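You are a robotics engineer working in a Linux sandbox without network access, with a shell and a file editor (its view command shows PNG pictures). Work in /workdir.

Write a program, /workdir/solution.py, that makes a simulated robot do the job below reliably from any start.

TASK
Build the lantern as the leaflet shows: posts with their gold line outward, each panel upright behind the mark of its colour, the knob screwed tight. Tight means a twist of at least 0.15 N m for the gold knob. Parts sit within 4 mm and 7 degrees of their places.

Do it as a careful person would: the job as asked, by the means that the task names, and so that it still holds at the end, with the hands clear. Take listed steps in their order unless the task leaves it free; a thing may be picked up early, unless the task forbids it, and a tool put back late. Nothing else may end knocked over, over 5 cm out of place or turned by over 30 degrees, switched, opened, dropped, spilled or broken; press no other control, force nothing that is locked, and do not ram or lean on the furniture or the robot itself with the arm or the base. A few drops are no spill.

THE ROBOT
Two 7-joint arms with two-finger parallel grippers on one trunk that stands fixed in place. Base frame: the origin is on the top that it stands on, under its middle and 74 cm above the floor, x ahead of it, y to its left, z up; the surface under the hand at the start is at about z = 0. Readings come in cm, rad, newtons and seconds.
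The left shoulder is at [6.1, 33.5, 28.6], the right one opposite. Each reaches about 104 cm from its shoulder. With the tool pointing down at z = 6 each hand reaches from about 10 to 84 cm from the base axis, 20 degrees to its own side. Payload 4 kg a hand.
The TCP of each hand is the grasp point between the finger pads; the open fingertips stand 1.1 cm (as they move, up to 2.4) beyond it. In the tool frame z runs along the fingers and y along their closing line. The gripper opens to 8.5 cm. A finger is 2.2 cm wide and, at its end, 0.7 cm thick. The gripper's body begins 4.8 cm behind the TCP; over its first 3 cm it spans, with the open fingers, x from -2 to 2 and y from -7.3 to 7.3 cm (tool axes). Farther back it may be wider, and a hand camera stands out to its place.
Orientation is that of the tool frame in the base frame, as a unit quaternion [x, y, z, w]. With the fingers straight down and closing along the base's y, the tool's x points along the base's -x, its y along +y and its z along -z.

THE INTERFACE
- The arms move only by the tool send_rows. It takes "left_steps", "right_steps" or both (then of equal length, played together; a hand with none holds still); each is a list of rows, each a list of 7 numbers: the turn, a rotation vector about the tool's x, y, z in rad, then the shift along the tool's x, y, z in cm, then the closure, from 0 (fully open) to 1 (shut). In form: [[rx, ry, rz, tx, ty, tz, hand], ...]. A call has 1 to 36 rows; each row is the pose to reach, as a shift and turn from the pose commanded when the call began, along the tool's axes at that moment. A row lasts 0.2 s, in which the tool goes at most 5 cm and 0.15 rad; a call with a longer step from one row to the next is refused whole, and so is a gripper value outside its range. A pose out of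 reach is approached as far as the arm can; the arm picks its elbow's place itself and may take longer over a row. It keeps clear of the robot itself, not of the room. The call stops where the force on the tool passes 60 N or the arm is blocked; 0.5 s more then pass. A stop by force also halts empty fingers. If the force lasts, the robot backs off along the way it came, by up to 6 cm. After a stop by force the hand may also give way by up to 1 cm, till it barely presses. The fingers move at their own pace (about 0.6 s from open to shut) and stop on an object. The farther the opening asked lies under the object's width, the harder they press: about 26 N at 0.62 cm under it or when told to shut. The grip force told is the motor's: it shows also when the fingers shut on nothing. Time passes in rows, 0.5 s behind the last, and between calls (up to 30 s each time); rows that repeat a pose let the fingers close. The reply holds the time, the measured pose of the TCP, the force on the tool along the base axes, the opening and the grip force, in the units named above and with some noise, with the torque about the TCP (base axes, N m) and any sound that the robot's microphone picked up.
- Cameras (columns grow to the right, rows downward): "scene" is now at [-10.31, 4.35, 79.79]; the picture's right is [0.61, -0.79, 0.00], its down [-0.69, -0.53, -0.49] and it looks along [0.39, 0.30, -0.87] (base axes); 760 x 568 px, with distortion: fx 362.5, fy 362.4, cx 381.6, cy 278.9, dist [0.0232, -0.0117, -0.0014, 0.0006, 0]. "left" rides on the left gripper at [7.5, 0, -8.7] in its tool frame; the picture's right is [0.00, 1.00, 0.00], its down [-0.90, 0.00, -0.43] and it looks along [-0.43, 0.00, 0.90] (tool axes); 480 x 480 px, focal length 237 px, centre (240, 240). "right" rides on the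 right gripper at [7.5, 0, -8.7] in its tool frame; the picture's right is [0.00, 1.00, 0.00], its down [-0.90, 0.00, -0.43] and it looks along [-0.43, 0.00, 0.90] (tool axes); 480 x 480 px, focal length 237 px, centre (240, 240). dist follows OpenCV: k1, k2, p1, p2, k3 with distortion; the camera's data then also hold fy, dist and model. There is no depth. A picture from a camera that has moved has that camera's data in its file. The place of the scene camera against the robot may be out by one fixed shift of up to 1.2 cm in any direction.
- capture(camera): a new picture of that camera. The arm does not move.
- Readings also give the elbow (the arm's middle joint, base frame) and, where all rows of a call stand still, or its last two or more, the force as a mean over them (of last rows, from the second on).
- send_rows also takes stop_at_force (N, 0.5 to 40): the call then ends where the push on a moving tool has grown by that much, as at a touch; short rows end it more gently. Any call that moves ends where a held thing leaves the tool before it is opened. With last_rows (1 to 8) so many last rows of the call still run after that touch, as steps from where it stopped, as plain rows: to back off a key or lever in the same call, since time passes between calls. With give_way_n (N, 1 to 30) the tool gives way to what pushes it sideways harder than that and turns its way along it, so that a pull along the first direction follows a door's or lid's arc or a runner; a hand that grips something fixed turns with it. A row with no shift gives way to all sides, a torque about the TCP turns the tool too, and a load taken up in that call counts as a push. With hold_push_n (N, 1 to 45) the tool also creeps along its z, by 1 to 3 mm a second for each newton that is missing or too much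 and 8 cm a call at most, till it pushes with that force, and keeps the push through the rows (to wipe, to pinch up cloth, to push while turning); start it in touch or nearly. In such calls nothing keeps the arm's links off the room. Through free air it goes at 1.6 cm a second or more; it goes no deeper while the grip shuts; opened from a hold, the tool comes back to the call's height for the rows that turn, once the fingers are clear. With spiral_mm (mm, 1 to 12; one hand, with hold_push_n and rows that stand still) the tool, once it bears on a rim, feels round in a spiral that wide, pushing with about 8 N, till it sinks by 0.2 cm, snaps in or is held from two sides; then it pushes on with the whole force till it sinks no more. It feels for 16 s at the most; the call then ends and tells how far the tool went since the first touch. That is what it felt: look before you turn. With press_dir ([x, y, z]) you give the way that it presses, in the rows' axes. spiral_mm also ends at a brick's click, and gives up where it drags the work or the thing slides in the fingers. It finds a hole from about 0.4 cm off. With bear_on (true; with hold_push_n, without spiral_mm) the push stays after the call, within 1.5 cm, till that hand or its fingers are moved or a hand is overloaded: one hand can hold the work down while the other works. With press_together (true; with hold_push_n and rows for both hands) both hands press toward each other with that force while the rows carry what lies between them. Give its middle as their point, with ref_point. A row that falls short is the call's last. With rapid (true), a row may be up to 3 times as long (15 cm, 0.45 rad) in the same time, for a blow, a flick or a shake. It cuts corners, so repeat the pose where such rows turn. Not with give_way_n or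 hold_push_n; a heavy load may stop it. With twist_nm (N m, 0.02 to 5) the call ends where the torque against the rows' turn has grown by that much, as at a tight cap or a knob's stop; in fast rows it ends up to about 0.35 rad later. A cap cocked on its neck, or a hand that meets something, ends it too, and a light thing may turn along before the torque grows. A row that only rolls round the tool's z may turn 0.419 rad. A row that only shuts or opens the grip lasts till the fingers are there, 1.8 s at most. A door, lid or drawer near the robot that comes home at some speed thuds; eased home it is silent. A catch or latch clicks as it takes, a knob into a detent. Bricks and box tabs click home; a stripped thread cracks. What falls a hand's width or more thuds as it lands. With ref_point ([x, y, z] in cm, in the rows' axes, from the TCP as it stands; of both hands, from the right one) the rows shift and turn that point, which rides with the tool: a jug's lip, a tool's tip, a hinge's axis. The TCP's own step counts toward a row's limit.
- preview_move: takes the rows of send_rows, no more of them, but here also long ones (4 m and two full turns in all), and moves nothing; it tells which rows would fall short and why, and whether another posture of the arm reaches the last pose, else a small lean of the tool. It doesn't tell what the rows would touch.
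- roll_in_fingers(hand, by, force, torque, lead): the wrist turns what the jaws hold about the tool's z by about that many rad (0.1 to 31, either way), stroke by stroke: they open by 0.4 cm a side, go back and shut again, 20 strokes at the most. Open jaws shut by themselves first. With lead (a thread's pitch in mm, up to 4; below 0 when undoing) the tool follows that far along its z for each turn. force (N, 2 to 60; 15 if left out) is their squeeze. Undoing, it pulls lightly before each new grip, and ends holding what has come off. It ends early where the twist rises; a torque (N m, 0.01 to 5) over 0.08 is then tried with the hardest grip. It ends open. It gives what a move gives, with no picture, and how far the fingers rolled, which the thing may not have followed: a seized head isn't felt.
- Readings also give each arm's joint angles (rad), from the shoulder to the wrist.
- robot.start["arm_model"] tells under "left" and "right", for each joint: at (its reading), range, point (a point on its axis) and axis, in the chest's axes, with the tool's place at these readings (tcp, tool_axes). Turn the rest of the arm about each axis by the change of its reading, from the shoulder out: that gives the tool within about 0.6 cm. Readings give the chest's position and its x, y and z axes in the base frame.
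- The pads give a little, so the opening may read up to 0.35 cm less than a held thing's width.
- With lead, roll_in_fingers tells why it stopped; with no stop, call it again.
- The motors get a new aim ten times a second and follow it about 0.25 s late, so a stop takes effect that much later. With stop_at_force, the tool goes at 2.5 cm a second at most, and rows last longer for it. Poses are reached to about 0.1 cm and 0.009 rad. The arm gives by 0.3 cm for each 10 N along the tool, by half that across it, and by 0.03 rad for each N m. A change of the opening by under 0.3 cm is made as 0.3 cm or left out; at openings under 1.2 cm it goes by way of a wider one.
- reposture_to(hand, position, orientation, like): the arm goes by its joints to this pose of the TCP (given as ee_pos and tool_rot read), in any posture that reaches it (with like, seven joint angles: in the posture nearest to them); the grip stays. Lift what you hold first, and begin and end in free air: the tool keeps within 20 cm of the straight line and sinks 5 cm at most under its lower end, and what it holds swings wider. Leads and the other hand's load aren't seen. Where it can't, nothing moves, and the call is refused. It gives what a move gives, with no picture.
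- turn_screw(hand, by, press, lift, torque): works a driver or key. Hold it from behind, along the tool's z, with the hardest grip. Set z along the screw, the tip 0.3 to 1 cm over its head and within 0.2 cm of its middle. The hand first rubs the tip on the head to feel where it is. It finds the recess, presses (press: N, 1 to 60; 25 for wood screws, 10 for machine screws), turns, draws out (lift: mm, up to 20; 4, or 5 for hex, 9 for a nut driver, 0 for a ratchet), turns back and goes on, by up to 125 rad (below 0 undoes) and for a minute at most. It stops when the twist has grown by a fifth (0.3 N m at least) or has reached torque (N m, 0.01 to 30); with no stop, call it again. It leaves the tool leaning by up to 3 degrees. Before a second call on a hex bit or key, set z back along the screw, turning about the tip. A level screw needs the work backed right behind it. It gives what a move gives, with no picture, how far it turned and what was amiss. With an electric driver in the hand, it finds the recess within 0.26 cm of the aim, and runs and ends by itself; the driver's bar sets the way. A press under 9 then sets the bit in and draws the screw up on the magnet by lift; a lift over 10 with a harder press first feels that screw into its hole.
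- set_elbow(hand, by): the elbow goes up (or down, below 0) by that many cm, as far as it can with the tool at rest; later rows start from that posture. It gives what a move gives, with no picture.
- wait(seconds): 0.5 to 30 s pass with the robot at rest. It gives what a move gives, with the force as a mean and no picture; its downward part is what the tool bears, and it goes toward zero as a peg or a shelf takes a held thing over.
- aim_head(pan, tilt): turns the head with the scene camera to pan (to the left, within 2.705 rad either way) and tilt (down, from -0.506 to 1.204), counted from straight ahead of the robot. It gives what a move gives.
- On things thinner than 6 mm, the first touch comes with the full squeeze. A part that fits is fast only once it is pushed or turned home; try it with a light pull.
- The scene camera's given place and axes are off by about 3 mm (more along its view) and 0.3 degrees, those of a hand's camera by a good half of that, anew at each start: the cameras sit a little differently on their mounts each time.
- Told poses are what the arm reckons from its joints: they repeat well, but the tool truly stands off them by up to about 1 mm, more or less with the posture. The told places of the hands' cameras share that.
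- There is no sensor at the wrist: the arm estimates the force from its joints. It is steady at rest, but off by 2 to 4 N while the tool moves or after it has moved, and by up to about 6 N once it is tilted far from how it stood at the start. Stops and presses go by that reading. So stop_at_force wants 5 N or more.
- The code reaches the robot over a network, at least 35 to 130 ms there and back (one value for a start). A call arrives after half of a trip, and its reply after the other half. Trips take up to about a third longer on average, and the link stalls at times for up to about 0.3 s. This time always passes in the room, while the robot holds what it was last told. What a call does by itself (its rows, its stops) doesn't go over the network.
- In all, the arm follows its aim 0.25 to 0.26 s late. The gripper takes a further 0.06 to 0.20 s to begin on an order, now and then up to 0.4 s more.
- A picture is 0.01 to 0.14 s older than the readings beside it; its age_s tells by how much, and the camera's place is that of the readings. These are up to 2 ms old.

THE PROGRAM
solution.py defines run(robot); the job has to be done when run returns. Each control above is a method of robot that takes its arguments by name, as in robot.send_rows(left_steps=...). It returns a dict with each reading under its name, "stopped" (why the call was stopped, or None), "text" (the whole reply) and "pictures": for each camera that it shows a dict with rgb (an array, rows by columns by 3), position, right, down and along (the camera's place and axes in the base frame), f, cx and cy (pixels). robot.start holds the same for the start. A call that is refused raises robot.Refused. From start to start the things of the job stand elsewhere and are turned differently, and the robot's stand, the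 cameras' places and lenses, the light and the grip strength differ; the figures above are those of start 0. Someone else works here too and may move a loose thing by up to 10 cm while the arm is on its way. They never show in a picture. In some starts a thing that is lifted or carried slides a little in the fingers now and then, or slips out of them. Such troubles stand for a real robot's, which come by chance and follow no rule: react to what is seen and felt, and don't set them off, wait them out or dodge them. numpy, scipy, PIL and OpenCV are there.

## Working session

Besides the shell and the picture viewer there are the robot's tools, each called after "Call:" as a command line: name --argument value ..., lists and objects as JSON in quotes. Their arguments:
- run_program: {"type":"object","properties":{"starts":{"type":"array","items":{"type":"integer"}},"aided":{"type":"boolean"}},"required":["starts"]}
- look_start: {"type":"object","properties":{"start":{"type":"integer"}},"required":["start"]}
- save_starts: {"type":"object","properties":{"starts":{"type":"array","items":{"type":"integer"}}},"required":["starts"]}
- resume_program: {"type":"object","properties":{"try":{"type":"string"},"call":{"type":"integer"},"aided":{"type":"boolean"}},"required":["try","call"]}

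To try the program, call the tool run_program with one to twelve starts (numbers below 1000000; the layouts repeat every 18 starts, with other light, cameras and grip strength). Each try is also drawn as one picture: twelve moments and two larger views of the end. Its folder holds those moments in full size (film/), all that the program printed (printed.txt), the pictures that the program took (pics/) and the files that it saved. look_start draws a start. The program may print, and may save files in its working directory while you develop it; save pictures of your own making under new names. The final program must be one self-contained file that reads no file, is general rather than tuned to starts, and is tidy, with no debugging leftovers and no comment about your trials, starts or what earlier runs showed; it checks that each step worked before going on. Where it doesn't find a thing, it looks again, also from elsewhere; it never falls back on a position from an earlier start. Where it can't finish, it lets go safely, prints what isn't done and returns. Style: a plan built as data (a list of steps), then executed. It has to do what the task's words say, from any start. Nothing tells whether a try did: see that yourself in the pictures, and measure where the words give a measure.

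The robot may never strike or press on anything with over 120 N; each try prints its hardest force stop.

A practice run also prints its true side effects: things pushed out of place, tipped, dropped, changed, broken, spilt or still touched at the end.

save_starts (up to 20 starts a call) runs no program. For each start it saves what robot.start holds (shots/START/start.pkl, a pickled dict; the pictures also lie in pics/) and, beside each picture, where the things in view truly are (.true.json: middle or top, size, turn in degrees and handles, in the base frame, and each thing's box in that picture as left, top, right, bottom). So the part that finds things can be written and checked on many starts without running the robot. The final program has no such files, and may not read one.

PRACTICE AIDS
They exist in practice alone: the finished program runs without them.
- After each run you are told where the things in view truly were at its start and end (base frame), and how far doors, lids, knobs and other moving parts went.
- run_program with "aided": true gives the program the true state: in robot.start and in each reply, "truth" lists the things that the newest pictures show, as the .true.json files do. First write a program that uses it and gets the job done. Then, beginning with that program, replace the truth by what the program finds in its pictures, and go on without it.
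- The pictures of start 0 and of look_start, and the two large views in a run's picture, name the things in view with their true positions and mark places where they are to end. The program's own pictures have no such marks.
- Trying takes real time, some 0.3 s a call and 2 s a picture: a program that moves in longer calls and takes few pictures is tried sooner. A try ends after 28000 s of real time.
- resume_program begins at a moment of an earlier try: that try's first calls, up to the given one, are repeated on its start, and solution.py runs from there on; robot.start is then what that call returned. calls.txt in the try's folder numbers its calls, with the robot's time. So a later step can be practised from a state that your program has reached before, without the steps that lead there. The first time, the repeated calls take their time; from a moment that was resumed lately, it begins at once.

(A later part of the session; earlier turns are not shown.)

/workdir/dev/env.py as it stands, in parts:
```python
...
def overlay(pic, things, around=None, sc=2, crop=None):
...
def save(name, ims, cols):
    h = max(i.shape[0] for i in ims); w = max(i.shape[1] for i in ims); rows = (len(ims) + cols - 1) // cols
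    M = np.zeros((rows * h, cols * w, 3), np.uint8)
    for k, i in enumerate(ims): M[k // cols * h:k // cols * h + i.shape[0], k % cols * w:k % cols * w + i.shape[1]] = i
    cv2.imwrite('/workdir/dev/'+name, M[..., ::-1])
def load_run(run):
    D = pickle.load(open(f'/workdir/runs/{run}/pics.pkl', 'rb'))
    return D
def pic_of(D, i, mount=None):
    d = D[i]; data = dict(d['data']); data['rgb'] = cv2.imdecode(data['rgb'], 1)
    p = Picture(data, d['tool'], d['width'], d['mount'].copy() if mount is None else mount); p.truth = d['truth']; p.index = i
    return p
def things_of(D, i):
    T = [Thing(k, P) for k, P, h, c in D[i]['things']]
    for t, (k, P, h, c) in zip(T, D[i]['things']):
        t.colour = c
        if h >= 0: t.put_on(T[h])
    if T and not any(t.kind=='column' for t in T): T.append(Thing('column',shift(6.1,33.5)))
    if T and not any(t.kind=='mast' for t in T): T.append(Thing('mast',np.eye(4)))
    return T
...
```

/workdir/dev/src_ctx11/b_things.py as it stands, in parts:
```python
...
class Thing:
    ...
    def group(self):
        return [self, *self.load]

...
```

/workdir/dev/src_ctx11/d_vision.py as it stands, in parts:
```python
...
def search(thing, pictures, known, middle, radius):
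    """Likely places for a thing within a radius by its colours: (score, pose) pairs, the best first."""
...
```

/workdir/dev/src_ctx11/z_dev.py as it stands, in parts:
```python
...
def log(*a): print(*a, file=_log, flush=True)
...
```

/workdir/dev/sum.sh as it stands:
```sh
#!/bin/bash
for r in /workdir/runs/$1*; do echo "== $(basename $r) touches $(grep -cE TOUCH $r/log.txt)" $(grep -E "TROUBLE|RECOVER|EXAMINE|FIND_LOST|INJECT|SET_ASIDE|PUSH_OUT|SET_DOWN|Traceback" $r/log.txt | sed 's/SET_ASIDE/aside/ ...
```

Call:
run_program --starts '[0,1,3,4]' --aided true

```text
start 0: the program ran to its end; ended at 2390 s after 961 calls; force stops 0; side effects: none; picture: runs/038_start0/film.png
truly, at the start (base frame, cm): lantern foot middle [24.7, 40.3, 9.9], turned 29.0 degrees; lantern lamp middle [7.3, 44.2, 2.4], turned -159.0 degrees; lantern post middle [2.8, 71.4, 7.6], turned 165.0 degrees; red lantern panel middle [2.8, 19.5, 6.0], turned -82.0 degrees; lantern post middle [1.4, 66.1, 7.6], turned 165.0 degrees; cream lantern panel middle [3.9, 11.2, 6.0], turned -82.0 degrees; lantern post middle [0.0, 60.8, 7.6], turned 165.0 degrees; red lantern panel middle [6.8, 20.0, 6.0], turned -82.0 degrees; lantern post middle [7.7, 70.2, 7.6], turned 165.0 degrees; cream lantern panel middle [7.9, 11.7, 6.0], turned -82.0 degrees; lantern post middle [6.3, 64.8, 7.6], turned 165.0 degrees; red lantern panel middle [10.7, 20.6, 6.0], turned -82.0 degrees; lantern post middle [4.9, 59.5, 7.6], turned 165.0 degrees; cream lantern panel middle [11.9, 12.2, 6.0], turned -82.0 degrees; lantern crown middle [25.6, 69.9, 1.4], turned 143.0 degrees; lantern roof middle [28.6, 12.2, 2.3], turned 1.0 degrees
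truly, at the end (base frame, cm): lantern foot middle [30.1, 49.0, 9.9], turned 30.0 degrees; lantern post middle [30.0, 42.0, 7.4], turned -90.0 degrees; red lantern panel middle [23.9, 49.1, 7.4], turned -91.0 degrees; lantern post middle [23.9, 45.6, 7.4], turned -150.0 degrees; red lantern panel middle [33.2, 43.6, 7.4], turned -150.0 degrees; lantern post middle [24.0, 52.6, 7.4], turned 150.0 degrees; cream lantern panel middle [26.9, 43.7, 7.4], turned -31.0 degrees; lantern crown middle [30.1, 49.1, 14.4], turned -150.0 degrees; lantern roof middle [30.1, 49.0, 16.8], turned 90.0 degrees; gold knob middle [30.1, 49.0, 20.7], turned 93.0 degrees; lantern leaflet middle [52.8, 38.1, 13.3], turned -89.0 degrees
slide in red panel 1: injected
slide in cream panel 3: injected
put on the crown: injected
put on the roof: injected
The lantern is built.

start 1: the program ran to its end; ended at 2419 s after 1020 calls; force stops 0; side effects: none; picture: runs/038_start1/film.png
truly, at the start (base frame, cm): lantern foot middle [47.2, 51.0, 9.9], turned 131.0 degrees; lantern lamp middle [56.7, 39.3, 2.4], turned 118.0 degrees; lantern post middle [56.0, 83.3, 7.6], turned 126.0 degrees; red lantern panel middle [25.5, 51.9, 6.0], turned -140.0 degrees; lantern post middle [51.6, 80.0, 7.6], turned 126.0 degrees; cream lantern panel middle [19.0, 46.5, 6.0], turned -140.0 degrees; lantern post middle [47.1, 76.8, 7.6], turned 126.0 degrees; red lantern panel middle [28.0, 48.8, 6.0], turned -140.0 degrees; lantern post middle [58.9, 79.2, 7.6], turned 126.0 degrees; cream lantern panel middle [21.6, 43.4, 6.0], turned -140.0 degrees; lantern post middle [54.5, 76.0, 7.6], turned 126.0 degrees; red lantern panel middle [30.6, 45.8, 6.0], turned -140.0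 degrees; lantern post middle [50.0, 72.8, 7.6], turned 126.0 degrees; cream lantern panel middle [24.2, 40.4, 6.0], turned -140.0 degrees; lantern crown middle [65.8, 62.8, 1.4], turned -154.0 degrees; lantern roof middle [37.8, 29.0, 2.3], turned -142.0 degrees
truly, at the end (base frame, cm): lantern foot middle [47.2, 51.0, 9.9], turned 131.0 degrees; lantern lamp middle [47.2, 51.0, 4.4], turned -7.0 degrees; lantern post middle [51.8, 45.7, 7.4], turned -47.0 degrees; red lantern panel middle [41.2, 53.0, 7.4], turned -109.0 degrees; lantern post middle [40.3, 49.6, 7.4], turned -168.0 degrees; cream lantern panel middle [49.4, 51.2, 4.9], turned -174.0 degrees; lantern post middle [42.5, 56.3, 7.4], turned 131.0 degrees; red lantern panel middle [51.9, 55.2, 7.4], turned 131.0 degrees; lantern post middle [54.1, 52.4, 7.4], turned 11.0 degrees; cream lantern panel middle [21.5, 43.4, 6.0], turned -139.0 degrees; lantern post middle [49.5, 57.7, 7.4], turned 71.0 degrees; red lantern panel middle [48.4, 44.8, 7.4], turned 11.0 degrees; lantern post middle [44.9, 44.3, 7.4], turned -109.0 degrees; cream lantern panel middle [45.9, 57.1, 7.4], turned 12.0 degrees; lantern crown middle [65.8, 62.8, 1.4], turned -154.0 degrees; lantern roof middle [37.8, 29.0, 2.3], turned -142.0 degrees
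slide in red panel 3: the panel does not sit in its place
slide in cream panel 1: injected
slide in cream panel 2: injected
slide in cream panel 2: the panel is lost
slide in cream panel 2: the panel is lost
slide in cream panel 2: the panel is lost
slide in cream panel 2: the panel is lost
slide in cream panel 2: the panel is lost
slide in cream panel 2: the panel is lost
slide in cream panel 2: the panel is lost
slide in cream panel 2: the panel is lost
Not done: slide in cream panel 2; slide in cream panel 3; put on the crown; put on the roof; screw the knob tight; take the hand clear

start 3: the program ran to its end; ended at 2138 s after 775 calls; force stops 0; side effects: none; picture: runs/038_start3/film.png
truly, at the start (base frame, cm): lantern foot middle [52.1, 47.7, 9.9], turned 53.0 degrees; lantern lamp middle [58.9, 62.2, 2.4], turned 121.0 degrees; lantern post middle [57.7, 83.1, 7.6], turned 132.0 degrees; red lantern panel middle [25.3, 55.4, 6.0], turned -130.0 degrees; lantern post middle [53.6, 79.4, 7.6], turned 132.0 degrees; cream lantern panel middle [19.9, 48.9, 6.0], turned -130.0 degrees; lantern post middle [49.5, 75.7, 7.6], turned 132.0 degrees; red lantern panel middle [28.4, 52.8, 6.0], turned -130.0 degrees; lantern post middle [61.0, 79.4, 7.6], turned 132.0 degrees; cream lantern panel middle [23.0, 46.4, 6.0], turned -130.0 degrees; lantern post middle [57.0, 75.7, 7.6], turned 132.0 degrees; red lantern panel middle [31.4, 50.2, 6.0], turned -130.0 degrees; lantern post middle [52.9, 72.0, 7.6], turned 132.0 degrees; cream lantern panel middle [26.0, 43.8, 6.0], turned -130.0 degrees; lantern crown middle [71.6, 71.4, 1.4], turned -126.0 degrees; lantern roof middle [29.4, 28.9, 2.3], turned -133.0 degrees
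truly, at the end (base frame, cm): lantern foot middle [52.1, 47.7, 9.9], turned 53.0 degrees; lantern lamp middle [52.0, 47.7, 4.4], turned -86.0 degrees; lantern post middle [56.4, 53.3, 7.4], turned 53.0 degrees; red lantern panel middle [52.8, 53.9, 7.4], turned 173.0 degrees; lantern post middle [47.8, 42.1, 7.4], turned -127.0 degrees; cream lantern panel middle [47.1, 51.5, 7.4], turned -127.0 degrees; lantern post middle [45.1, 48.6, 7.4], turned 173.0 degrees; red lantern panel middle [46.3, 45.3, 7.4], turned -68.0 degrees; lantern post middle [59.0, 46.8, 7.4], turned -8.0 degrees; cream lantern panel middle [51.2, 41.5, 7.4], turned -7.0 degrees; lantern post middle [54.8, 41.2, 7.4], turned -69.0 degrees; red lantern panel middle [38.7, 41.3, 0.6], turned -66.0 degrees; lantern post middle [49.3, 54.2, 7.4], turned 112.0 degrees; cream lantern panel middle [37.3, 50.0, 1.4], turned 149.0 degrees; lantern crown middle [71.6, 71.4, 1.4], turned -126.0 degrees; lantern roof middle [29.4, 28.9, 2.3], turned -133.0 degrees
slide in red panel 1: injected
slide in red panel 3: no grip takes the panel off its place
slide in cream panel 1: injected
slide in cream panel 3: no grip takes the panel off its place
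slide in cream panel 3: no grip takes the panel off its place
slide in cream panel 3: no grip takes the panel off its place
slide in cream panel 3: no grip takes the panel off its place
slide in cream panel 3: no grip takes the panel off its place
slide in cream panel 3: no grip takes the panel off its place
slide in cream panel 3: no grip takes the panel off its place
slide in cream panel 3: no grip takes the panel off its place
slide in cream panel 3: no grip takes the panel off its place
Not done: slide in cream panel 3; put on the crown; put on the roof; screw the knob tight; take the hand clear

start 4: the program ran to its end; ended at 2552 s after 1019 calls; force stops 0; side effects: lantern panel on the floor; picture: runs/038_start4/film.png
truly, at the start (base frame, cm): lantern foot middle [52.7, 44.1, 9.9], turned -147.0 degrees; lantern lamp middle [38.8, 52.9, 2.4], turned -73.0 degrees; lantern post middle [54.7, 78.0, 7.6], turned 126.0 degrees; red lantern panel middle [25.0, 49.6, 6.0], turned -141.0 degrees; lantern post middle [50.2, 74.8, 7.6], turned 126.0 degrees; cream lantern panel middle [18.5, 44.3, 6.0], turned -141.0 degrees; lantern post middle [45.8, 71.5, 7.6], turned 126.0 degrees; red lantern panel middle [27.5, 46.5, 6.0], turned -141.0 degrees; lantern post middle [57.6, 74.0, 7.6], turned 126.0 degrees; cream lantern panel middle [21.0, 41.2, 6.0], turned -141.0 degrees; lantern post middle [53.2, 70.7, 7.6], turned 126.0 degrees; red lantern panel middle [30.0, 43.4, 6.0], turned -141.0 degrees; lantern post middle [48.8, 67.5, 7.6], turned 126.0 degrees; cream lantern panel middle [23.5, 38.1, 6.0], turned -141.0 degrees; lantern crown middle [67.5, 64.7, 1.4], turned -142.0 degrees; lantern roof middle [35.9, 27.8,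 2.3], turned -141.0 degrees
truly, at the end (base frame, cm): lantern foot middle [52.7, 44.1, 9.9], turned -147.0 degrees; lantern lamp middle [52.7, 44.0, 4.4], turned -81.0 degrees; lantern post middle [59.0, 40.8, 7.4], turned -27.0 degrees; red lantern panel middle [49.3, 49.3, 7.4], turned 33.0 degrees; lantern post middle [53.0, 37.0, 7.4], turned -88.0 degrees; cream lantern panel middle [-15.6, 62.9, -73.8], turned -74.0 degrees; lantern post middle [46.4, 47.3, 7.4], turned 153.0 degrees; red lantern panel middle [49.8, 38.5, 7.4], turned -28.0 degrees; lantern post middle [58.6, 47.9, 7.4], turned 33.0 degrees; cream lantern panel middle [56.1, 38.8, 7.4], turned -148.0 degrees; lantern post middle [52.3, 51.1, 7.4], turned 93.0 degrees; red lantern panel middle [58.9, 44.4, 7.4], turned 93.0 degrees; lantern post middle [46.8, 40.3, 7.4], turned -147.0 degrees; cream lantern panel middle [55.6, 49.6, 7.4], turned 153.0 degrees; lantern crown middle [67.5, 64.7, 1.4], turned -142.0 degrees; lantern roof middle [35.9, 27.8, 2.3], turned -141.0 degrees
slide in red panel 3: injected
slide in cream panel 3: injected
slide in cream panel 3: the panel is lost
slide in cream panel 3: the panel is lost
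slide in cream panel 3: the panel is lost
slide in cream panel 3: the panel is lost
slide in cream panel 3: the panel is lost
slide in cream panel 3: the panel is lost
slide in cream panel 3: the panel is lost
slide in cream panel 3: the panel is lost
Not done: slide in cream panel 3; put on the crown; put on the roof; screw the knob tight; take the hand clear
```

```bash
cd /workdir; dev/sum.sh 038 60; grep -n -B14 -A3 "does not sit" runs/038_start1/log.txt | cut -c1-170 | head -30; cat dev/env.py | head -80; cat dev/t65.py
```

```text
== 038_start0 touches 16 aside #99 foot INJECT transit [30.34 27.73 28.81] ! assemble injected RECOVER #345 FIND_LOST #363 EXAMINE #372 panel aside #380 panel EXAMINE #404 panel aside #447 panel aside #507 panel aside #630 panel INJECT transit [6.69 11.48 23.44] ! set_aside injected ! assemble injected RECOVER #644 FIND_LOST #662 EXAMINE #671 panel aside #680 panel INJECT transit [25.84 70.11 12.68] ! assemble injected RECOVER #752 FIND_LOST #768 INJECT transit [35.84 25.72 24.64] ! assemble injected RECOVER #827 FIND_LOST #845 aside #888 knob
== 038_start1 touches 8 ! check_seated the panel does not sit in its place ! assemble the panel does not sit in its place RECOVER #394 FIND_LOST #411 INJECT transit [34.73 41.61 26.06] ! assemble injected RECOVER #433 FIND_LOST #450 EXAMINE #460 panel aside #468 panel EXAMINE #490 panel INJECT transit [47.00 47.09 33.87] ! assemble injected RECOVER #544 FIND_LOST #561 ! find_lost the panel is lost ! recover the panel is lost RECOVER #602 FIND_LOST #620 ! find_lost the panel is lost ! recover the panel is lost RECOVER #662 FIND_LOST #679 ! find_lost the panel is lost ! recover the panel is lost RECOVER #720 FIND_LOST #737 ! find_lost the panel is lost ! recover the panel is lost RECOVER #778 FIND_LOST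 #795 ! find_lost the panel is lost ! recover the panel is lost RECOVER #836 FIND_LOST #853 ! find_lost the panel is lost ! recover the panel is lost RECOVER #894 FIND_LOST #911 EXAMINE #952 panel ! find_lost the panel is lost ! recover the panel is lost RECOVER #959 FIND_LOST #978 ! find_lost the panel is lost ! recover the panel is lost
== 038_start3 touches 7 INJECT transit [44.93 44.91 26.57] ! assemble injected RECOVER #312 FIND_LOST #329 EXAMINE #340 panel aside #409 panel PUSH_OUT #409 panel ! assemble no grip takes the panel off its place RECOVER #409 FIND_LOST #426 INJECT transit [36.54 44.97 27.50] ! assemble injected RECOVER #452 FIND_LOST #469 EXAMINE #480 panel aside #488 panel aside #519 panel aside #551 panel PUSH_OUT #551 panel ! assemble no grip takes the panel off its place RECOVER #551 FIND_LOST #567 aside #578 panel PUSH_OUT #578 panel ! assemble no grip takes the panel off its place RECOVER #578 FIND_LOST #595 aside #606 panel PUSH_OUT #606 panel ! assemble no grip takes the panel off its place RECOVER #606 FIND_LOST #623 aside #634 panel PUSH_OUT #634 panel ! assemble no grip takes the panel off its place RECOVER #634 FIND_LOST #651 aside #662 panel PUSH_OUT #662 panel ! assemble no grip takes the panel off its place RECOVER #662 FIND_LOST #679 aside #690 panel PUSH_OUT #690 panel ! assemble no grip takes the panel off its place RECOVER #690 FIND_LOST #707 aside #718 panel PUSH_OUT #718 panel ! assemble no grip takes the panel off its place RECOVER #718 FIND_LOST #735 aside #746 panel PUSH_OUT #746 panel ! assemble no grip takes the panel off its place RECOVER #746 FIND_LOST #763 aside #774 panel PUSH_OUT #774 panel ! assemble no grip takes the panel off its place
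== 038_start4 touches 7 INJECT transit [28.27 51.49 24.37] ! assemble injected RECOVER #373 FIND_LOST #389 EXAMINE #398 panel aside #513 panel INJECT transit [22.62 52.70 22.57] ! set_aside injected ! assemble injected RECOVER #528 FIND_LOST #544 ! find_lost the panel is lost ! recover the panel is lost RECOVER #588 FIND_LOST #606 ! find_lost the panel is lost ! recover the panel is lost RECOVER #650 FIND_LOST #667 ! find_lost the panel is lost ! recover the panel is lost RECOVER #711 FIND_LOST #728 ! find_lost the panel is lost ! recover the panel is lost RECOVER #772 FIND_LOST #790 ! find_lost the panel is lost ! recover the panel is lost RECOVER #834 FIND_LOST #851 ! find_lost the panel is lost ! recover the panel is lost RECOVER #895 FIND_LOST #912 ! find_lost the panel is lost ! recover the panel is lost RECOVER #956 FIND_LOST #974 ! find_lost the panel is lost ! recover the panel is lost
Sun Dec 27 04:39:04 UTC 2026
278-  fit foot [103, 104] s0.80 d [-0.03 0.00 0.00] [0 0 3] z 0.00 T [0.01 -0.02 0.05] yaw -0.4 tilt 0/0
279-LOWER #376
280-  best panel [106] [0.85 0.85 0.76] d [-15.24 5.31 -0.02] [1 0 1] z 15.83 T [15.11 -6.03 0.07] yaw -0.3 tilt 0/0
281-CHECK_SEATED #387 panel
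282-  fit foot [108, 109] s0.76 d [0.03 0.02 0.00] [0 0 -1] z 0.00 T [-0.03 -0.01 0.05] yaw -0.3 tilt 0/0
283-  search foot 0.40 [47.1 50.9 0.0]
284-  fit foot [108, 109] s0.87 d [-0.00 0.12 0.00] [0 0 -49] z 0.00 T [-0.01 0.01 0.05] yaw -0.2 tilt 0/0
285-  best foot [108, 109] [0.76 0.76] d [0.00 0.02 0.00] [0 0 2] z 0.00 T [-0.03 -0.01 0.05] yaw -0.3 tilt 0/0
286-  agree foot 0.25
287-  agree foot 0.20
288-  agree foot 0.21
289-  best foot [108, 109] [0.76 0.39 0.37] d [-0.00 0.00 0.00] [0 0 0] z 0.00 T [-0.03 -0.01 0.05] yaw -0.3 tilt 0/0
290-  fit panel [108, 109] s0.36 d [0.01 -0.03 -0.03] [-3 6 30] z 1.97 T [-0.12 0.12 0.03] yaw -1.1 tilt 0/0
291-  agree panel 0.12
292:  TROUBLE check_seated the panel does not sit in its place
293:  TROUBLE assemble the panel does not sit in its place
294-RECOVER #394
295-  fit roof [115, 116] s0.83 d [-0.18 -0.13 0.00] [0 0 4] z 0.00 T [-0.02 -0.05 0.00] yaw -0.1 tilt 0/0
296-  fit foot [115, 116] s0.74 d [-0.00 0.04 0.00] [0 0 -2] z 0.00 T [-0.05 -0.03 0.05] yaw -0.2 tilt 0/0
import pickle, glob, json, time, sys
for f in ['a_geometry','b_things','c_arm','d_vision','e_plan','f_room','g_build']: exec(compile(open(f'/workdir/src/{f}.py').read(), f, 'exec'))
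np.set_printoptions(precision=3, suppress=True, linewidth=170)
def tool_of(r, side='left'):
    T = shift(*r[side+'_ee_pos']); T[:3,:3] = Rotation.from_quat(r[side+'_tool_rot']).as_matrix(); return T
def survey(run):
    V = pickle.load(open(glob.glob(f'/workdir/runs/{run}/views.pkl')[0],'rb')); mount = np.zeros(6)
    truth = {}
    for p, r, t in V:
        for x in t or []: truth[(x['name'], tuple(x['centre']))] = x
    return [Picture(p, tool_of(r), r['left_gripper_width'], mount) for p, r, t in V], list(truth.values())
def true_thing(t):
    kind = t['name'].split()[-1]
    P = shift(t['centre'][0], t['centre'][1], t['foot_top_z'][0]) @ spin(Z, t['yaw']*DEG)
    if kind == 'post': P = P @ shift(0.16)
    if kind == 'knob' and t['tilt'] > 45: P = P @ shift(0, 1.65, 1.33) @ spin(X, np.pi/2)
    th = Thing(kind, P); th.colour = t['name'].split()[0]; return th
def overlay(pic, things, around=None, sc=2, crop=None):
    im = cv2.resize(np.clip(pic.rgb,0,255).astype(np.uint8), None, fx=sc, fy=sc, interpolation=cv2.INTER_CUBIC)
    if things:
        pt, n, px, f = find_edges(pic, things, around or things, 1.5)
        for a, b, ok in zip(pic.pixels(pt), px, f):
            cv2.circle(im, tuple(((a+.5)*sc).astype(int)), 1, (0,255,0) if ok and norm(a-b)<.8 else (255,0,255), -1)
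    if crop is not None:
        c, h = ((pic.pixels(crop[0])+.5)*sc).astype(int), int(crop[1]*sc)
        im = np.pad(im, ((h,h),(h,h),(0,0))); c = np.clip(c, 0, 480*sc); im = im[c[1]:c[1]+2*h, c[0]:c[0]+2*h]
    return im
def save(name, ims, cols):
    h = max(i.shape[0] for i in ims); w = max(i.shape[1] for i in ims); rows = (len(ims) + cols - 1) // cols
    M = np.zeros((rows * h, cols * w, 3), np.uint8)
    for k, i in enumerate(ims): M[k // cols * h:k // cols * h + i.shape[0], k % cols * w:k % cols * w + i.shape[1]] = i
    cv2.imwrite('/workdir/dev/'+name, M[..., ::-1])
def load_run(run):
    D = pickle.load(open(f'/workdir/runs/{run}/pics.pkl', 'rb'))
    return D
def pic_of(D, i, mount=None):
    d = D[i]; data = dict(d['data']); data['rgb'] = cv2.imdecode(data['rgb'], 1)
    p = Picture(data, d['tool'], d['width'], d['mount'].copy() if mount is None else mount); p.truth = d['truth']; p.index = i
    return p
def things_of(D, i):
    T = [Thing(k, P) for k, P, h, c in D[i]['things']]
    for t, (k, P, h, c) in zip(T, D[i]['things']):
        t.colour = c
        if h >= 0: t.put_on(T[h])
    if T and not any(t.kind=='column' for t in T): T.append(Thing('column',shift(6.1,33.5)))
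    if T and not any(t.kind=='mast' for t in T): T.append(Thing('mast',np.eye(4)))
    return T
class Fake:
    def __init__(s, n): s.start = pickle.load(open(f'/workdir/shots/{n}/start.pkl', 'rb'))
def fake_job(n):
    job = Builder(Fake(n)); idle = job.idle
    pose = shift(z=36 - idle.aim[2, 3]) @ idle.aim; out = pose[:2, 3] - idle.chain.base
    pose = shift(*(out * (20 / norm(out) - 1))) @ pose
    q = idle.angles
    for t in np.linspace(0, 1, 10): q = idle.chain.exact(shift(*(pose[:3,3]-idle.aim[:3,3])*t) @ idle.aim, q)
    idle.reply = dict(idle.reply); idle.reply['right_joint angles'] = q; idle.reply['right_ee_pos'] = pose[:3, 3]
    return job
def topview(things, marks=(), sc=5):
    im = np.full((120*sc, 120*sc, 3), 255, np.uint8); px = lambda p: (np.c_[105 - p[:,1], 105 - p[:,0]] * sc).astype(np.int32)
    col = dict(any=(90,90,90), red=(220,30,30), brown=(100,60,40), tan=(220,180,120), white=(200,200,200), gold=(230,190,0))
    for r in (25, 62, 84): cv2.circle(im, tuple(px(np.array([[6,33]]))[0]), r*sc, (180,180,255))
    cv2.circle(im, tuple(px(np.array([[6,33]]))[0]), 5*sc, (0,0,255))
    for t in things:
        for pc in t.shape.solid.pieces: cv2.fillConvexPoly(im, cv2.convexHull(px(moved(t.pose, pc.corners))), col[pc.colour])
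    for k, m in enumerate(marks): cv2.putText(im, str(k), tuple(px(np.array([m]))[0]), 0, 0.5, (0,120,0), 2)
    return im
exec(open('/workdir/dev/env.py').read())
ims=[]
for a in sys.argv[1:]:
    run,idx,kind,h=a.split(':'); D=load_run(run)
    for i in map(int,idx.split(',')):
        p=pic_of(D,i); T=things_of(D,min(i+1,len(D)-1)); c=[t for t in T if t.kind==kind]
        t=max(c,key=lambda t:tilt(t.pose)); ims.append(cv2.resize(overlay(p,[t],T,crop=(t.middle,int(h))) if int(h) else overlay(p,[t],T),(450,450)))
save('o.png',ims,4)
```

```bash
cd /workdir; cat > dev/t70.py <<'E'
exec(open('/workdir/dev/env.py').read())
ims=[]
for a in sys.argv[1:]:
    run,call,n=a.split(':'); D=load_run(run)
    idx=[i for i,d in enumerate(D) if d['call']>int(call)][:int(n)]
    print(run,idx,[(t['name'],t['centre'],t['yaw'],t['tilt']) for i in idx[:2] for t in D[i]['truth'] if t['tilt']>3 and 'panel' in t['name']])
    for i in idx:
        p=pic_of(D,i); im=overlay(p,[]); c=im.shape[0]//2; ims.append(cv2.resize(im[100:700,180:780],(450,450)))
save('o.png',ims,4)
E
python dev/t70.py 038_start1:561:4 038_start3:551:0 038_start3:567:4 
```

```text
038_start1 [163, 164, 165, 166] [('cream lantern panel', [49.4, 51.2, 4.9], -174.0, 90), ('cream lantern panel', [49.4, 51.2, 4.9], -174.0, 90)]
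038_start3 [] []
038_start3 [169, 170, 171, 172] [('red lantern panel', [38.7, 41.3, 0.6], -66.0, 88), ('cream lantern panel', [37.3, 50.0, 1.4], 149.0, 90), ('red lantern panel', [38.7, 41.3, 0.6], -66.0, 88), ('cream lantern panel', [37.3, 50.0, 1.4], 149.0, 90)]
```

View /workdir/dev/o.png

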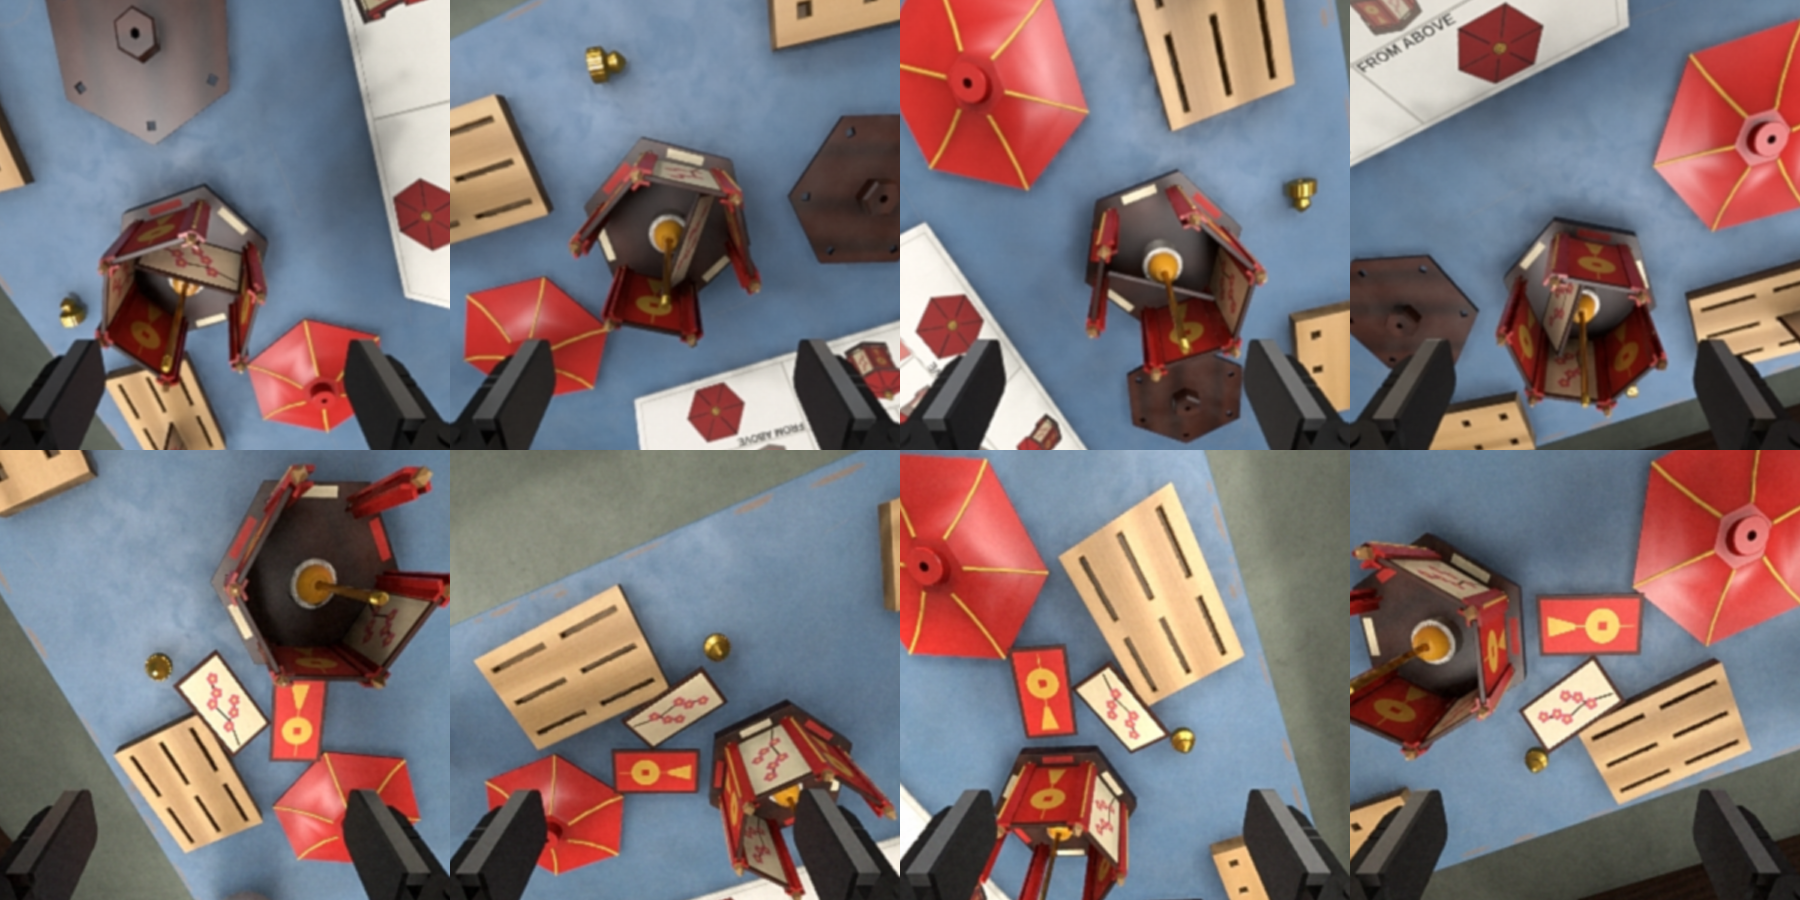

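```bash
cd /workdir; sed -n '/^FIND_LOST #329/,/^ASSEMBLE #3[5-9]/p' runs/038_start3/log.txt | cut -c1-170 | head -24; echo ...; sed -n '/^SET_ASIDE #409/,/INJECT/p' runs/038_start3/log.txt | grep -vE "agree|(fit|best|search) (roof|crown|knob|panel rack|post rack|foot|lamp)" | cut -c1-170 | head -40
```

```text
FIND_LOST #329
  agree panel 0.03
  agree panel 0.16
  agree panel 0.03
  agree panel 0.18
  agree panel 0.05
  agree panel 0.24
  agree panel 0.00
  agree panel 0.10
  agree panel 0.09
  agree panel -0.05
  agree panel 0.04
  agree panel 0.16
  agree panel 0.03
  agree panel 0.17
  agree panel 0.02
  agree panel 0.17
  agree panel 0.01
  agree panel 0.18
  best panel [96, 97] [0.66 0.45 0.40] d [0.09 1.33 -13.96] [-52 1 -2] z 2.01 T [-0.20 -0.10 -0.01] yaw -0.3 tilt 0/3
  search panel
  fallen panel 0.05 [48.0 40.7 8.0] 104
  fit panel [96, 97] s0.35 d [0.41 0.08 0.49] [11 31 -82] z 7.54 T [-0.27 -0.83 1.37] yaw 51.8 tilt 0/106
  fit panel [96, 97] s0.33 d [-0.35 0.29 -0.98] [67 77 -83] z 2.45 T [-0.29 0.72 -0.22] yaw -5.0 tilt 0/17
...
SET_ASIDE #409 panel
 moves panel ['2.8@10'] q [-0.42 0.37 0.00 2.18 0.25 0.68 0.91] [-0.30 0.56 0.00 1.59 -0.18 0.90 -2.08] 0.5s
 moves panel ['2.8@-10'] q [-0.42 0.37 0.00 2.18 0.25 0.68 -2.23] [-0.13 0.71 0.00 1.30 0.13 1.25 -2.40] 0.5s
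 moves panel ['3.4@10'] q [-0.54 0.35 0.00 2.23 0.28 0.64 1.00] [-0.30 0.56 0.00 1.59 -0.18 0.90 -2.08] 0.5s
 moves panel ['3.4@-10'] q [-0.54 0.35 0.00 2.23 0.28 0.64 -2.14] [-0.13 0.71 0.00 1.30 0.13 1.25 -2.40] 0.5s
 moves panel ['3.9@10'] q [-0.66 0.33 0.00 2.26 0.30 0.61 1.10] [-0.30 0.56 0.00 1.59 -0.18 0.90 -2.08] 0.5s
 moves panel ['3.9@10'] q [-0.66 0.33 0.00 2.26 0.30 0.61 1.10] [-0.13 0.71 0.00 1.30 0.13 1.25 0.74] 0.4s
 moves panel ['3.7@65'] q [-0.43 1.25 0.00 0.66 0.42 1.39 -1.99] [-1.64 0.91 0.00 1.99 -0.75 1.31 -0.18] 0.1s
 moves panel ['3.7@65'] q [-0.43 1.25 0.00 0.66 0.42 1.39 -1.99] [-1.64 0.91 0.00 1.99 -0.75 1.31 -0.18] 0.1s
 moves panel ['3.7@65'] q [-1.04 1.25 0.00 0.67 -0.42 1.38 1.99] [-1.64 0.91 0.00 1.99 -0.75 1.31 -0.18] 0.1s
 moves panel ['3.7@65'] q [-1.04 1.25 0.00 0.67 -0.42 1.38 1.99] [-1.64 0.91 0.00 1.99 -0.75 1.31 -0.18] 0.1s
 moves panel ['5.0@55'] q [-1.28 0.95 -0.80 2.11 -0.89 -0.66 1.17] [-1.59 0.77 0.00 2.07 -0.74 1.17 -0.25] 0.3s
 moves panel ['5.0@55'] q [-1.28 0.95 -0.80 2.11 -0.89 -0.66 1.17] [-1.59 0.77 0.00 2.07 -0.74 1.17 -0.25] 0.2s
PUSH_OUT #409 panel
  TROUBLE assemble no grip takes the panel off its place
RECOVER #409
FIND_LOST #426
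  best panel [126, 127] [0.80 0.73 0.68] d [-0.07 -0.66 0.03] [-26 -0 -11] z 2.03 T [0.20 0.13 -0.03] yaw 0.1 tilt 0/1
ASSEMBLE #437 panel
ASSEMBLE #437 panel
 moves panel ['5.4@-18', '5.5@32', '6.8@25'] q [-0.20 0.30 0.00 2.36 0.34 0.69 -2.53] [-0.30 0.50 0.00 1.74 0.05 0.59 -0.13] 1.1s
  best panel [129, 130] [0.90 0.51 0.50] d [0.01 0.01 0.00] [-3 0 2] z 0.60 T [0.08 -0.03 0.01] yaw 0.1 tilt 3/2
  pinch panel t1004 w 6.16 lean -18 roll 0
  INJECT transit [36.54 44.97 27.50]
```

```bash
cd /workdir; sed -n '/^FIND_LOST #329/,/^SET_ASIDE #409/p' runs/038_start3/log.txt | grep -vE "agree|(fit|best|search) (roof|crown|knob|panel rack|post rack|foot|lamp)" | cut -c1-170 | tail -n +2| head -50; python - <<'E'
exec(open('/workdir/dev/env.py').read())
D=load_run('038_start3')
ims=[]
for i in (97,98,99,100,101,102,124,127):
    p=pic_of(D,i); T=things_of(D,104 if i<110 else 129)
    print(i,D[i]['call'],[(t['name'][:3],t['centre'],t['yaw'],t['tilt']) for t in D[i]['truth'] if 'lantern panel' in t['name'] and t['centre'][0]>33])
    ims.append(cv2.resize(overlay(p,[t for t in T if t.kind=='panel' and (not t.holder or t.holder.kind=='foot')],T)[100:700,180:780],(450,450)))
save('o.png',ims,4)
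E
```

```text
  best panel [96, 97] [0.66 0.45 0.40] d [0.09 1.33 -13.96] [-52 1 -2] z 2.01 T [-0.20 -0.10 -0.01] yaw -0.3 tilt 0/3
  search panel
  fallen panel 0.05 [48.0 40.7 8.0] 104
  fit panel [96, 97] s0.35 d [0.41 0.08 0.49] [11 31 -82] z 7.54 T [-0.27 -0.83 1.37] yaw 51.8 tilt 0/106
  fit panel [96, 97] s0.33 d [-0.35 0.29 -0.98] [67 77 -83] z 2.45 T [-0.29 0.72 -0.22] yaw -5.0 tilt 0/17
  fit panel [96, 97] s0.49 d [0.46 -0.34 0.75] [-69 9 -81] z 13.00 T [-0.08 -0.08 -0.20] yaw 2.8 tilt 0/179
  fit panel [96, 97] s0.41 d [-0.34 0.37 -0.62] [43 -9 31] z 4.37 T [-0.47 0.77 -1.70] yaw -3.9 tilt 0/29
  fit panel [96, 97] s0.34 d [-0.06 0.49 0.87] [94 -26 46] z 12.78 T [-0.27 0.70 -0.20] yaw -3.3 tilt 0/164
  fit panel [96, 97] s0.37 d [0.02 -0.76 0.18] [-125 -29 -108] z 9.74 T [-0.50 -0.38 0.72] yaw 30.2 tilt 0/125
EXAMINE #340 panel
  fit panel [100, 101] s0.68 d [0.01 -0.22 0.20] [-22 -4 -58] z 12.80 T [0.01 -0.04 -0.00] yaw -0.6 tilt 0/180
  best panel [100, 101] [1.37 1.37 1.09] d [-0.00 -0.00 10.80] [-3142 1 -1] z 2.00 T [0.01 -0.04 0.00] yaw -0.6 tilt 0/0
  fit panel [100, 101] s0.67 d [0.00 0.00 0.00] [-0 -0 0] z 2.00 T [0.01 -0.04 0.00] yaw -0.6 tilt 0/0
ASSEMBLE #350 panel
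 moves panel ['3.3@-10', '3.6@-10'] q [-0.96 0.33 0.00 2.28 -0.39 0.59 1.99] [-0.28 0.33 0.00 1.99 0.03 0.65 -0.13] 0.9s
  best panel [102, 103] [0.86 0.86 0.48] d [-0.01 0.03 0.00] [-5 0 0] z 0.60 T [0.10 -0.05 0.01] yaw 0.3 tilt 3/2
  pinch panel t751 w 6.16 lean -10 roll 0
LOWER #366
  best panel [106] [0.86 0.86 0.63] d [-2.30 -5.64 -0.13] [-3 1 -0] z 15.89 T [0.11 0.06 0.11] yaw -0.6 tilt 1/1
CHECK_SEATED #374 panel
  fit panel [108, 109] s0.53 d [-0.04 -0.02 0.10] [5 -4 -11] z 2.10 T [-0.04 0.00 -0.10] yaw 0.2 tilt 0/0
ASSEMBLE #381 panel
 moves panel ['3.7@18'] q [-0.58 0.36 0.00 2.25 0.44 0.66 0.92] [-0.24 0.54 0.00 1.67 0.39 0.86 1.70] 0.5s
  best panel [110, 111] [0.88 0.88 0.45] d [0.03 0.04 -0.00] [-10 0 -3] z 0.60 T [0.03 0.05 0.01] yaw -0.1 tilt 3/3
  pinch panel t820 w 6.16 lean 18 roll 0
LOWER #397
  best panel [114] [0.94 0.84 0.47] d [-6.92 5.26 0.08] [-2 8 -14] z 15.98 T [0.01 -0.15 0.02] yaw 0.4 tilt 0/0
CHECK_SEATED #405 panel
  fit panel [115, 116] s0.83 d [-0.16 0.01 0.17] [4 -0 15] z 2.17 T [0.10 0.07 -0.17] yaw -0.3 tilt 0/0
ASSEMBLE #409 panel
SET_ASIDE #409 panel
97 340 [('red', [45.6, 45.0, 7.4], -68.0, 0)]
98 342 [('red', [45.6, 45.0, 7.4], -68.0, 0)]
99 344 [('red', [45.6, 45.0, 7.4], -68.0, 0)]
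100 347 [('red', [45.6, 45.0, 7.4], -68.0, 0)]
101 350 [('red', [45.6, 45.0, 7.4], -68.0, 0)]
102 353 [('red', [45.6, 45.0, 7.4], -68.0, 0)]
124 429 [('red', [52.8, 53.9, 7.4], 173.0, 0), ('red', [46.3, 45.3, 7.4], -68.0, 0), ('red', [45.6, 45.0, 7.4], -68.0, 0)]
127 437 [('red', [52.8, 53.9, 7.4], 173.0, 0), ('red', [46.3, 45.3, 7.4], -68.0, 0), ('red', [45.6, 45.0, 7.4], -68.0, 0)]
```

View /workdir/dev/o.png

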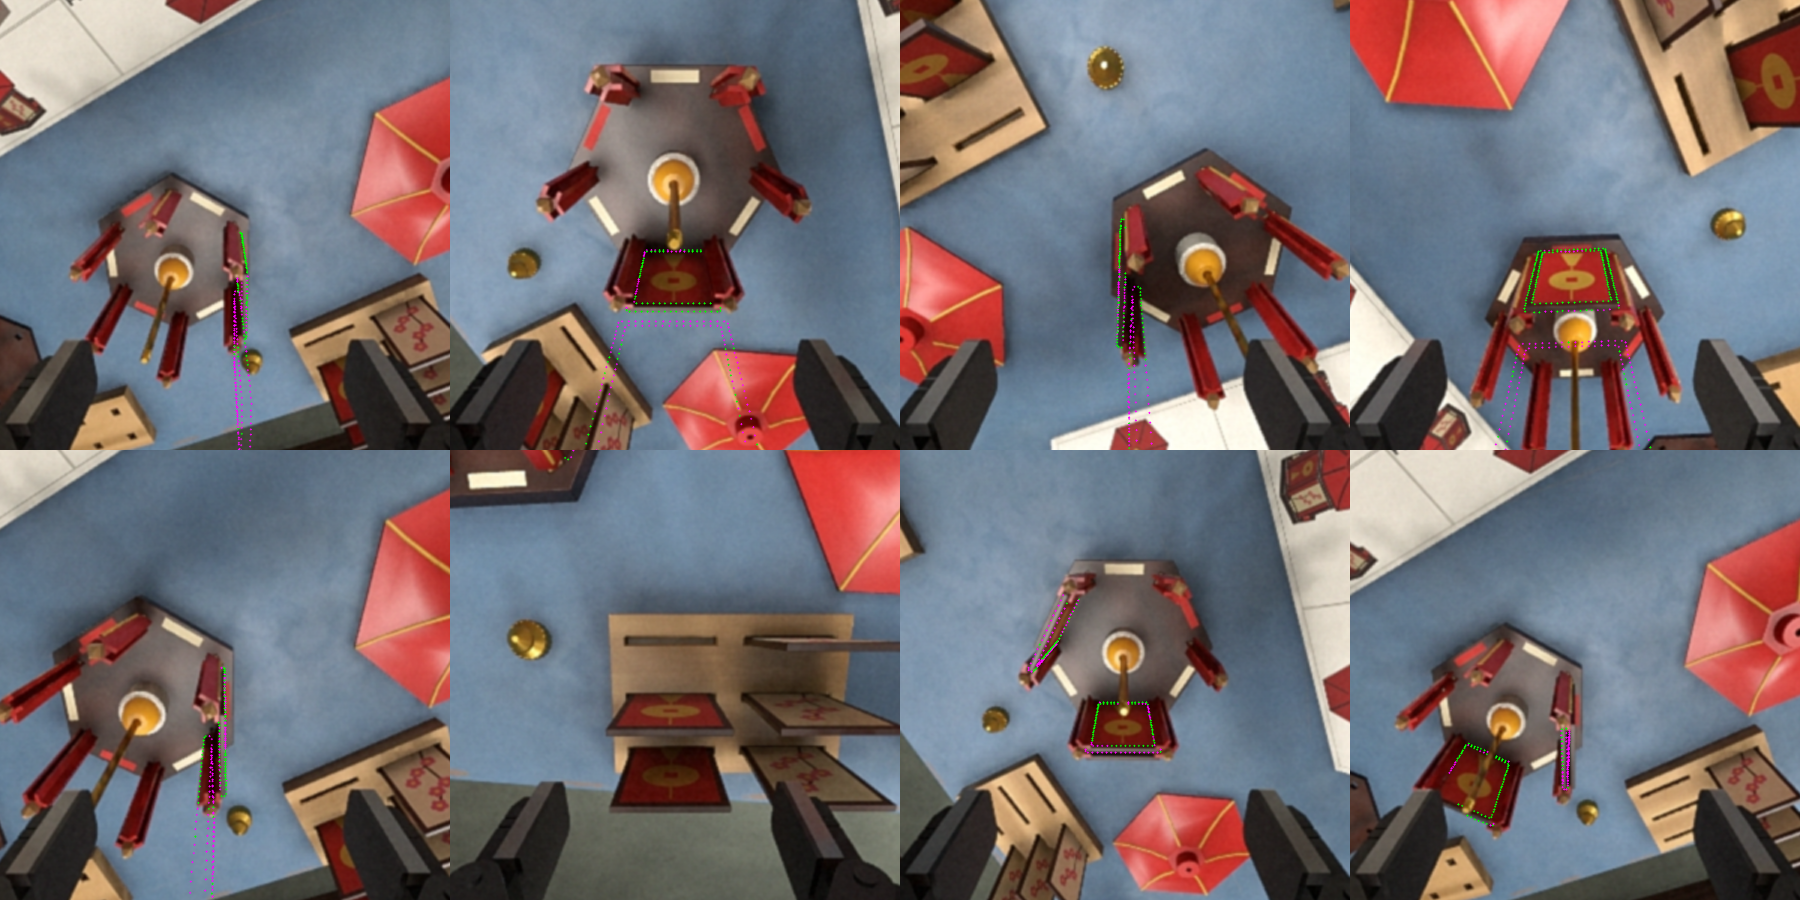

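```bash
cd /workdir; python - <<'E'
import glob,re
n=0
for f in sorted(glob.glob('runs/*/log.txt')):
    L=open(f).read().split('\n'); last=None
    for i,l in enumerate(L):
        if l.startswith('  pinch'): last=l
        if 'left the tool' in l and last and not any('INJECT' in x for x in L[max(0,i-3):i]):
            m=re.search(r't(\d+)',last[8:].split(' ',1)[1]); t=re.search(r' t(\d+) (\[.*?\])',l)
            print(f.split('/')[1], last.split()[1], (int(t.group(1))-int(m.group(1))) if m and t else '?', l.split()[1], t and t.group(2))
print(len(glob.glob('runs/*/log.txt')), sum(open(f).read().count('  pinch') for f in glob.glob('runs/*/log.txt')))
E
```

```text
025_start36 post 8 repo [26.33 61.10 32.57]
027_start36 post 10 repo [30.80 78.27 11.02]
028_start58 post 3 send [54.28 77.89 23.20]
028_start59 post 8 repo [53.01 64.38 24.83]
029_start80 panel 23 send [72.64 57.86 26.65]
029_start80 crown 3 send [80.76 61.74 7.59]
029_start80 roof 2 send [36.68 27.09 9.99]
030_start60 lamp 28 send [53.21 48.94 17.24]
030_start60 panel 8 repo [37.61 34.24 24.87]
030_start85 post 10 repo [44.93 61.69 36.64]
032_start101 roof 2 send [38.88 32.93 8.00]
032_start97 post 6 repo [51.71 73.69 32.51]
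035_start133 lamp 13 send [54.84 44.53 29.89]
037_start105 knob 5 repo [49.60 67.38 20.62]
102 986
```

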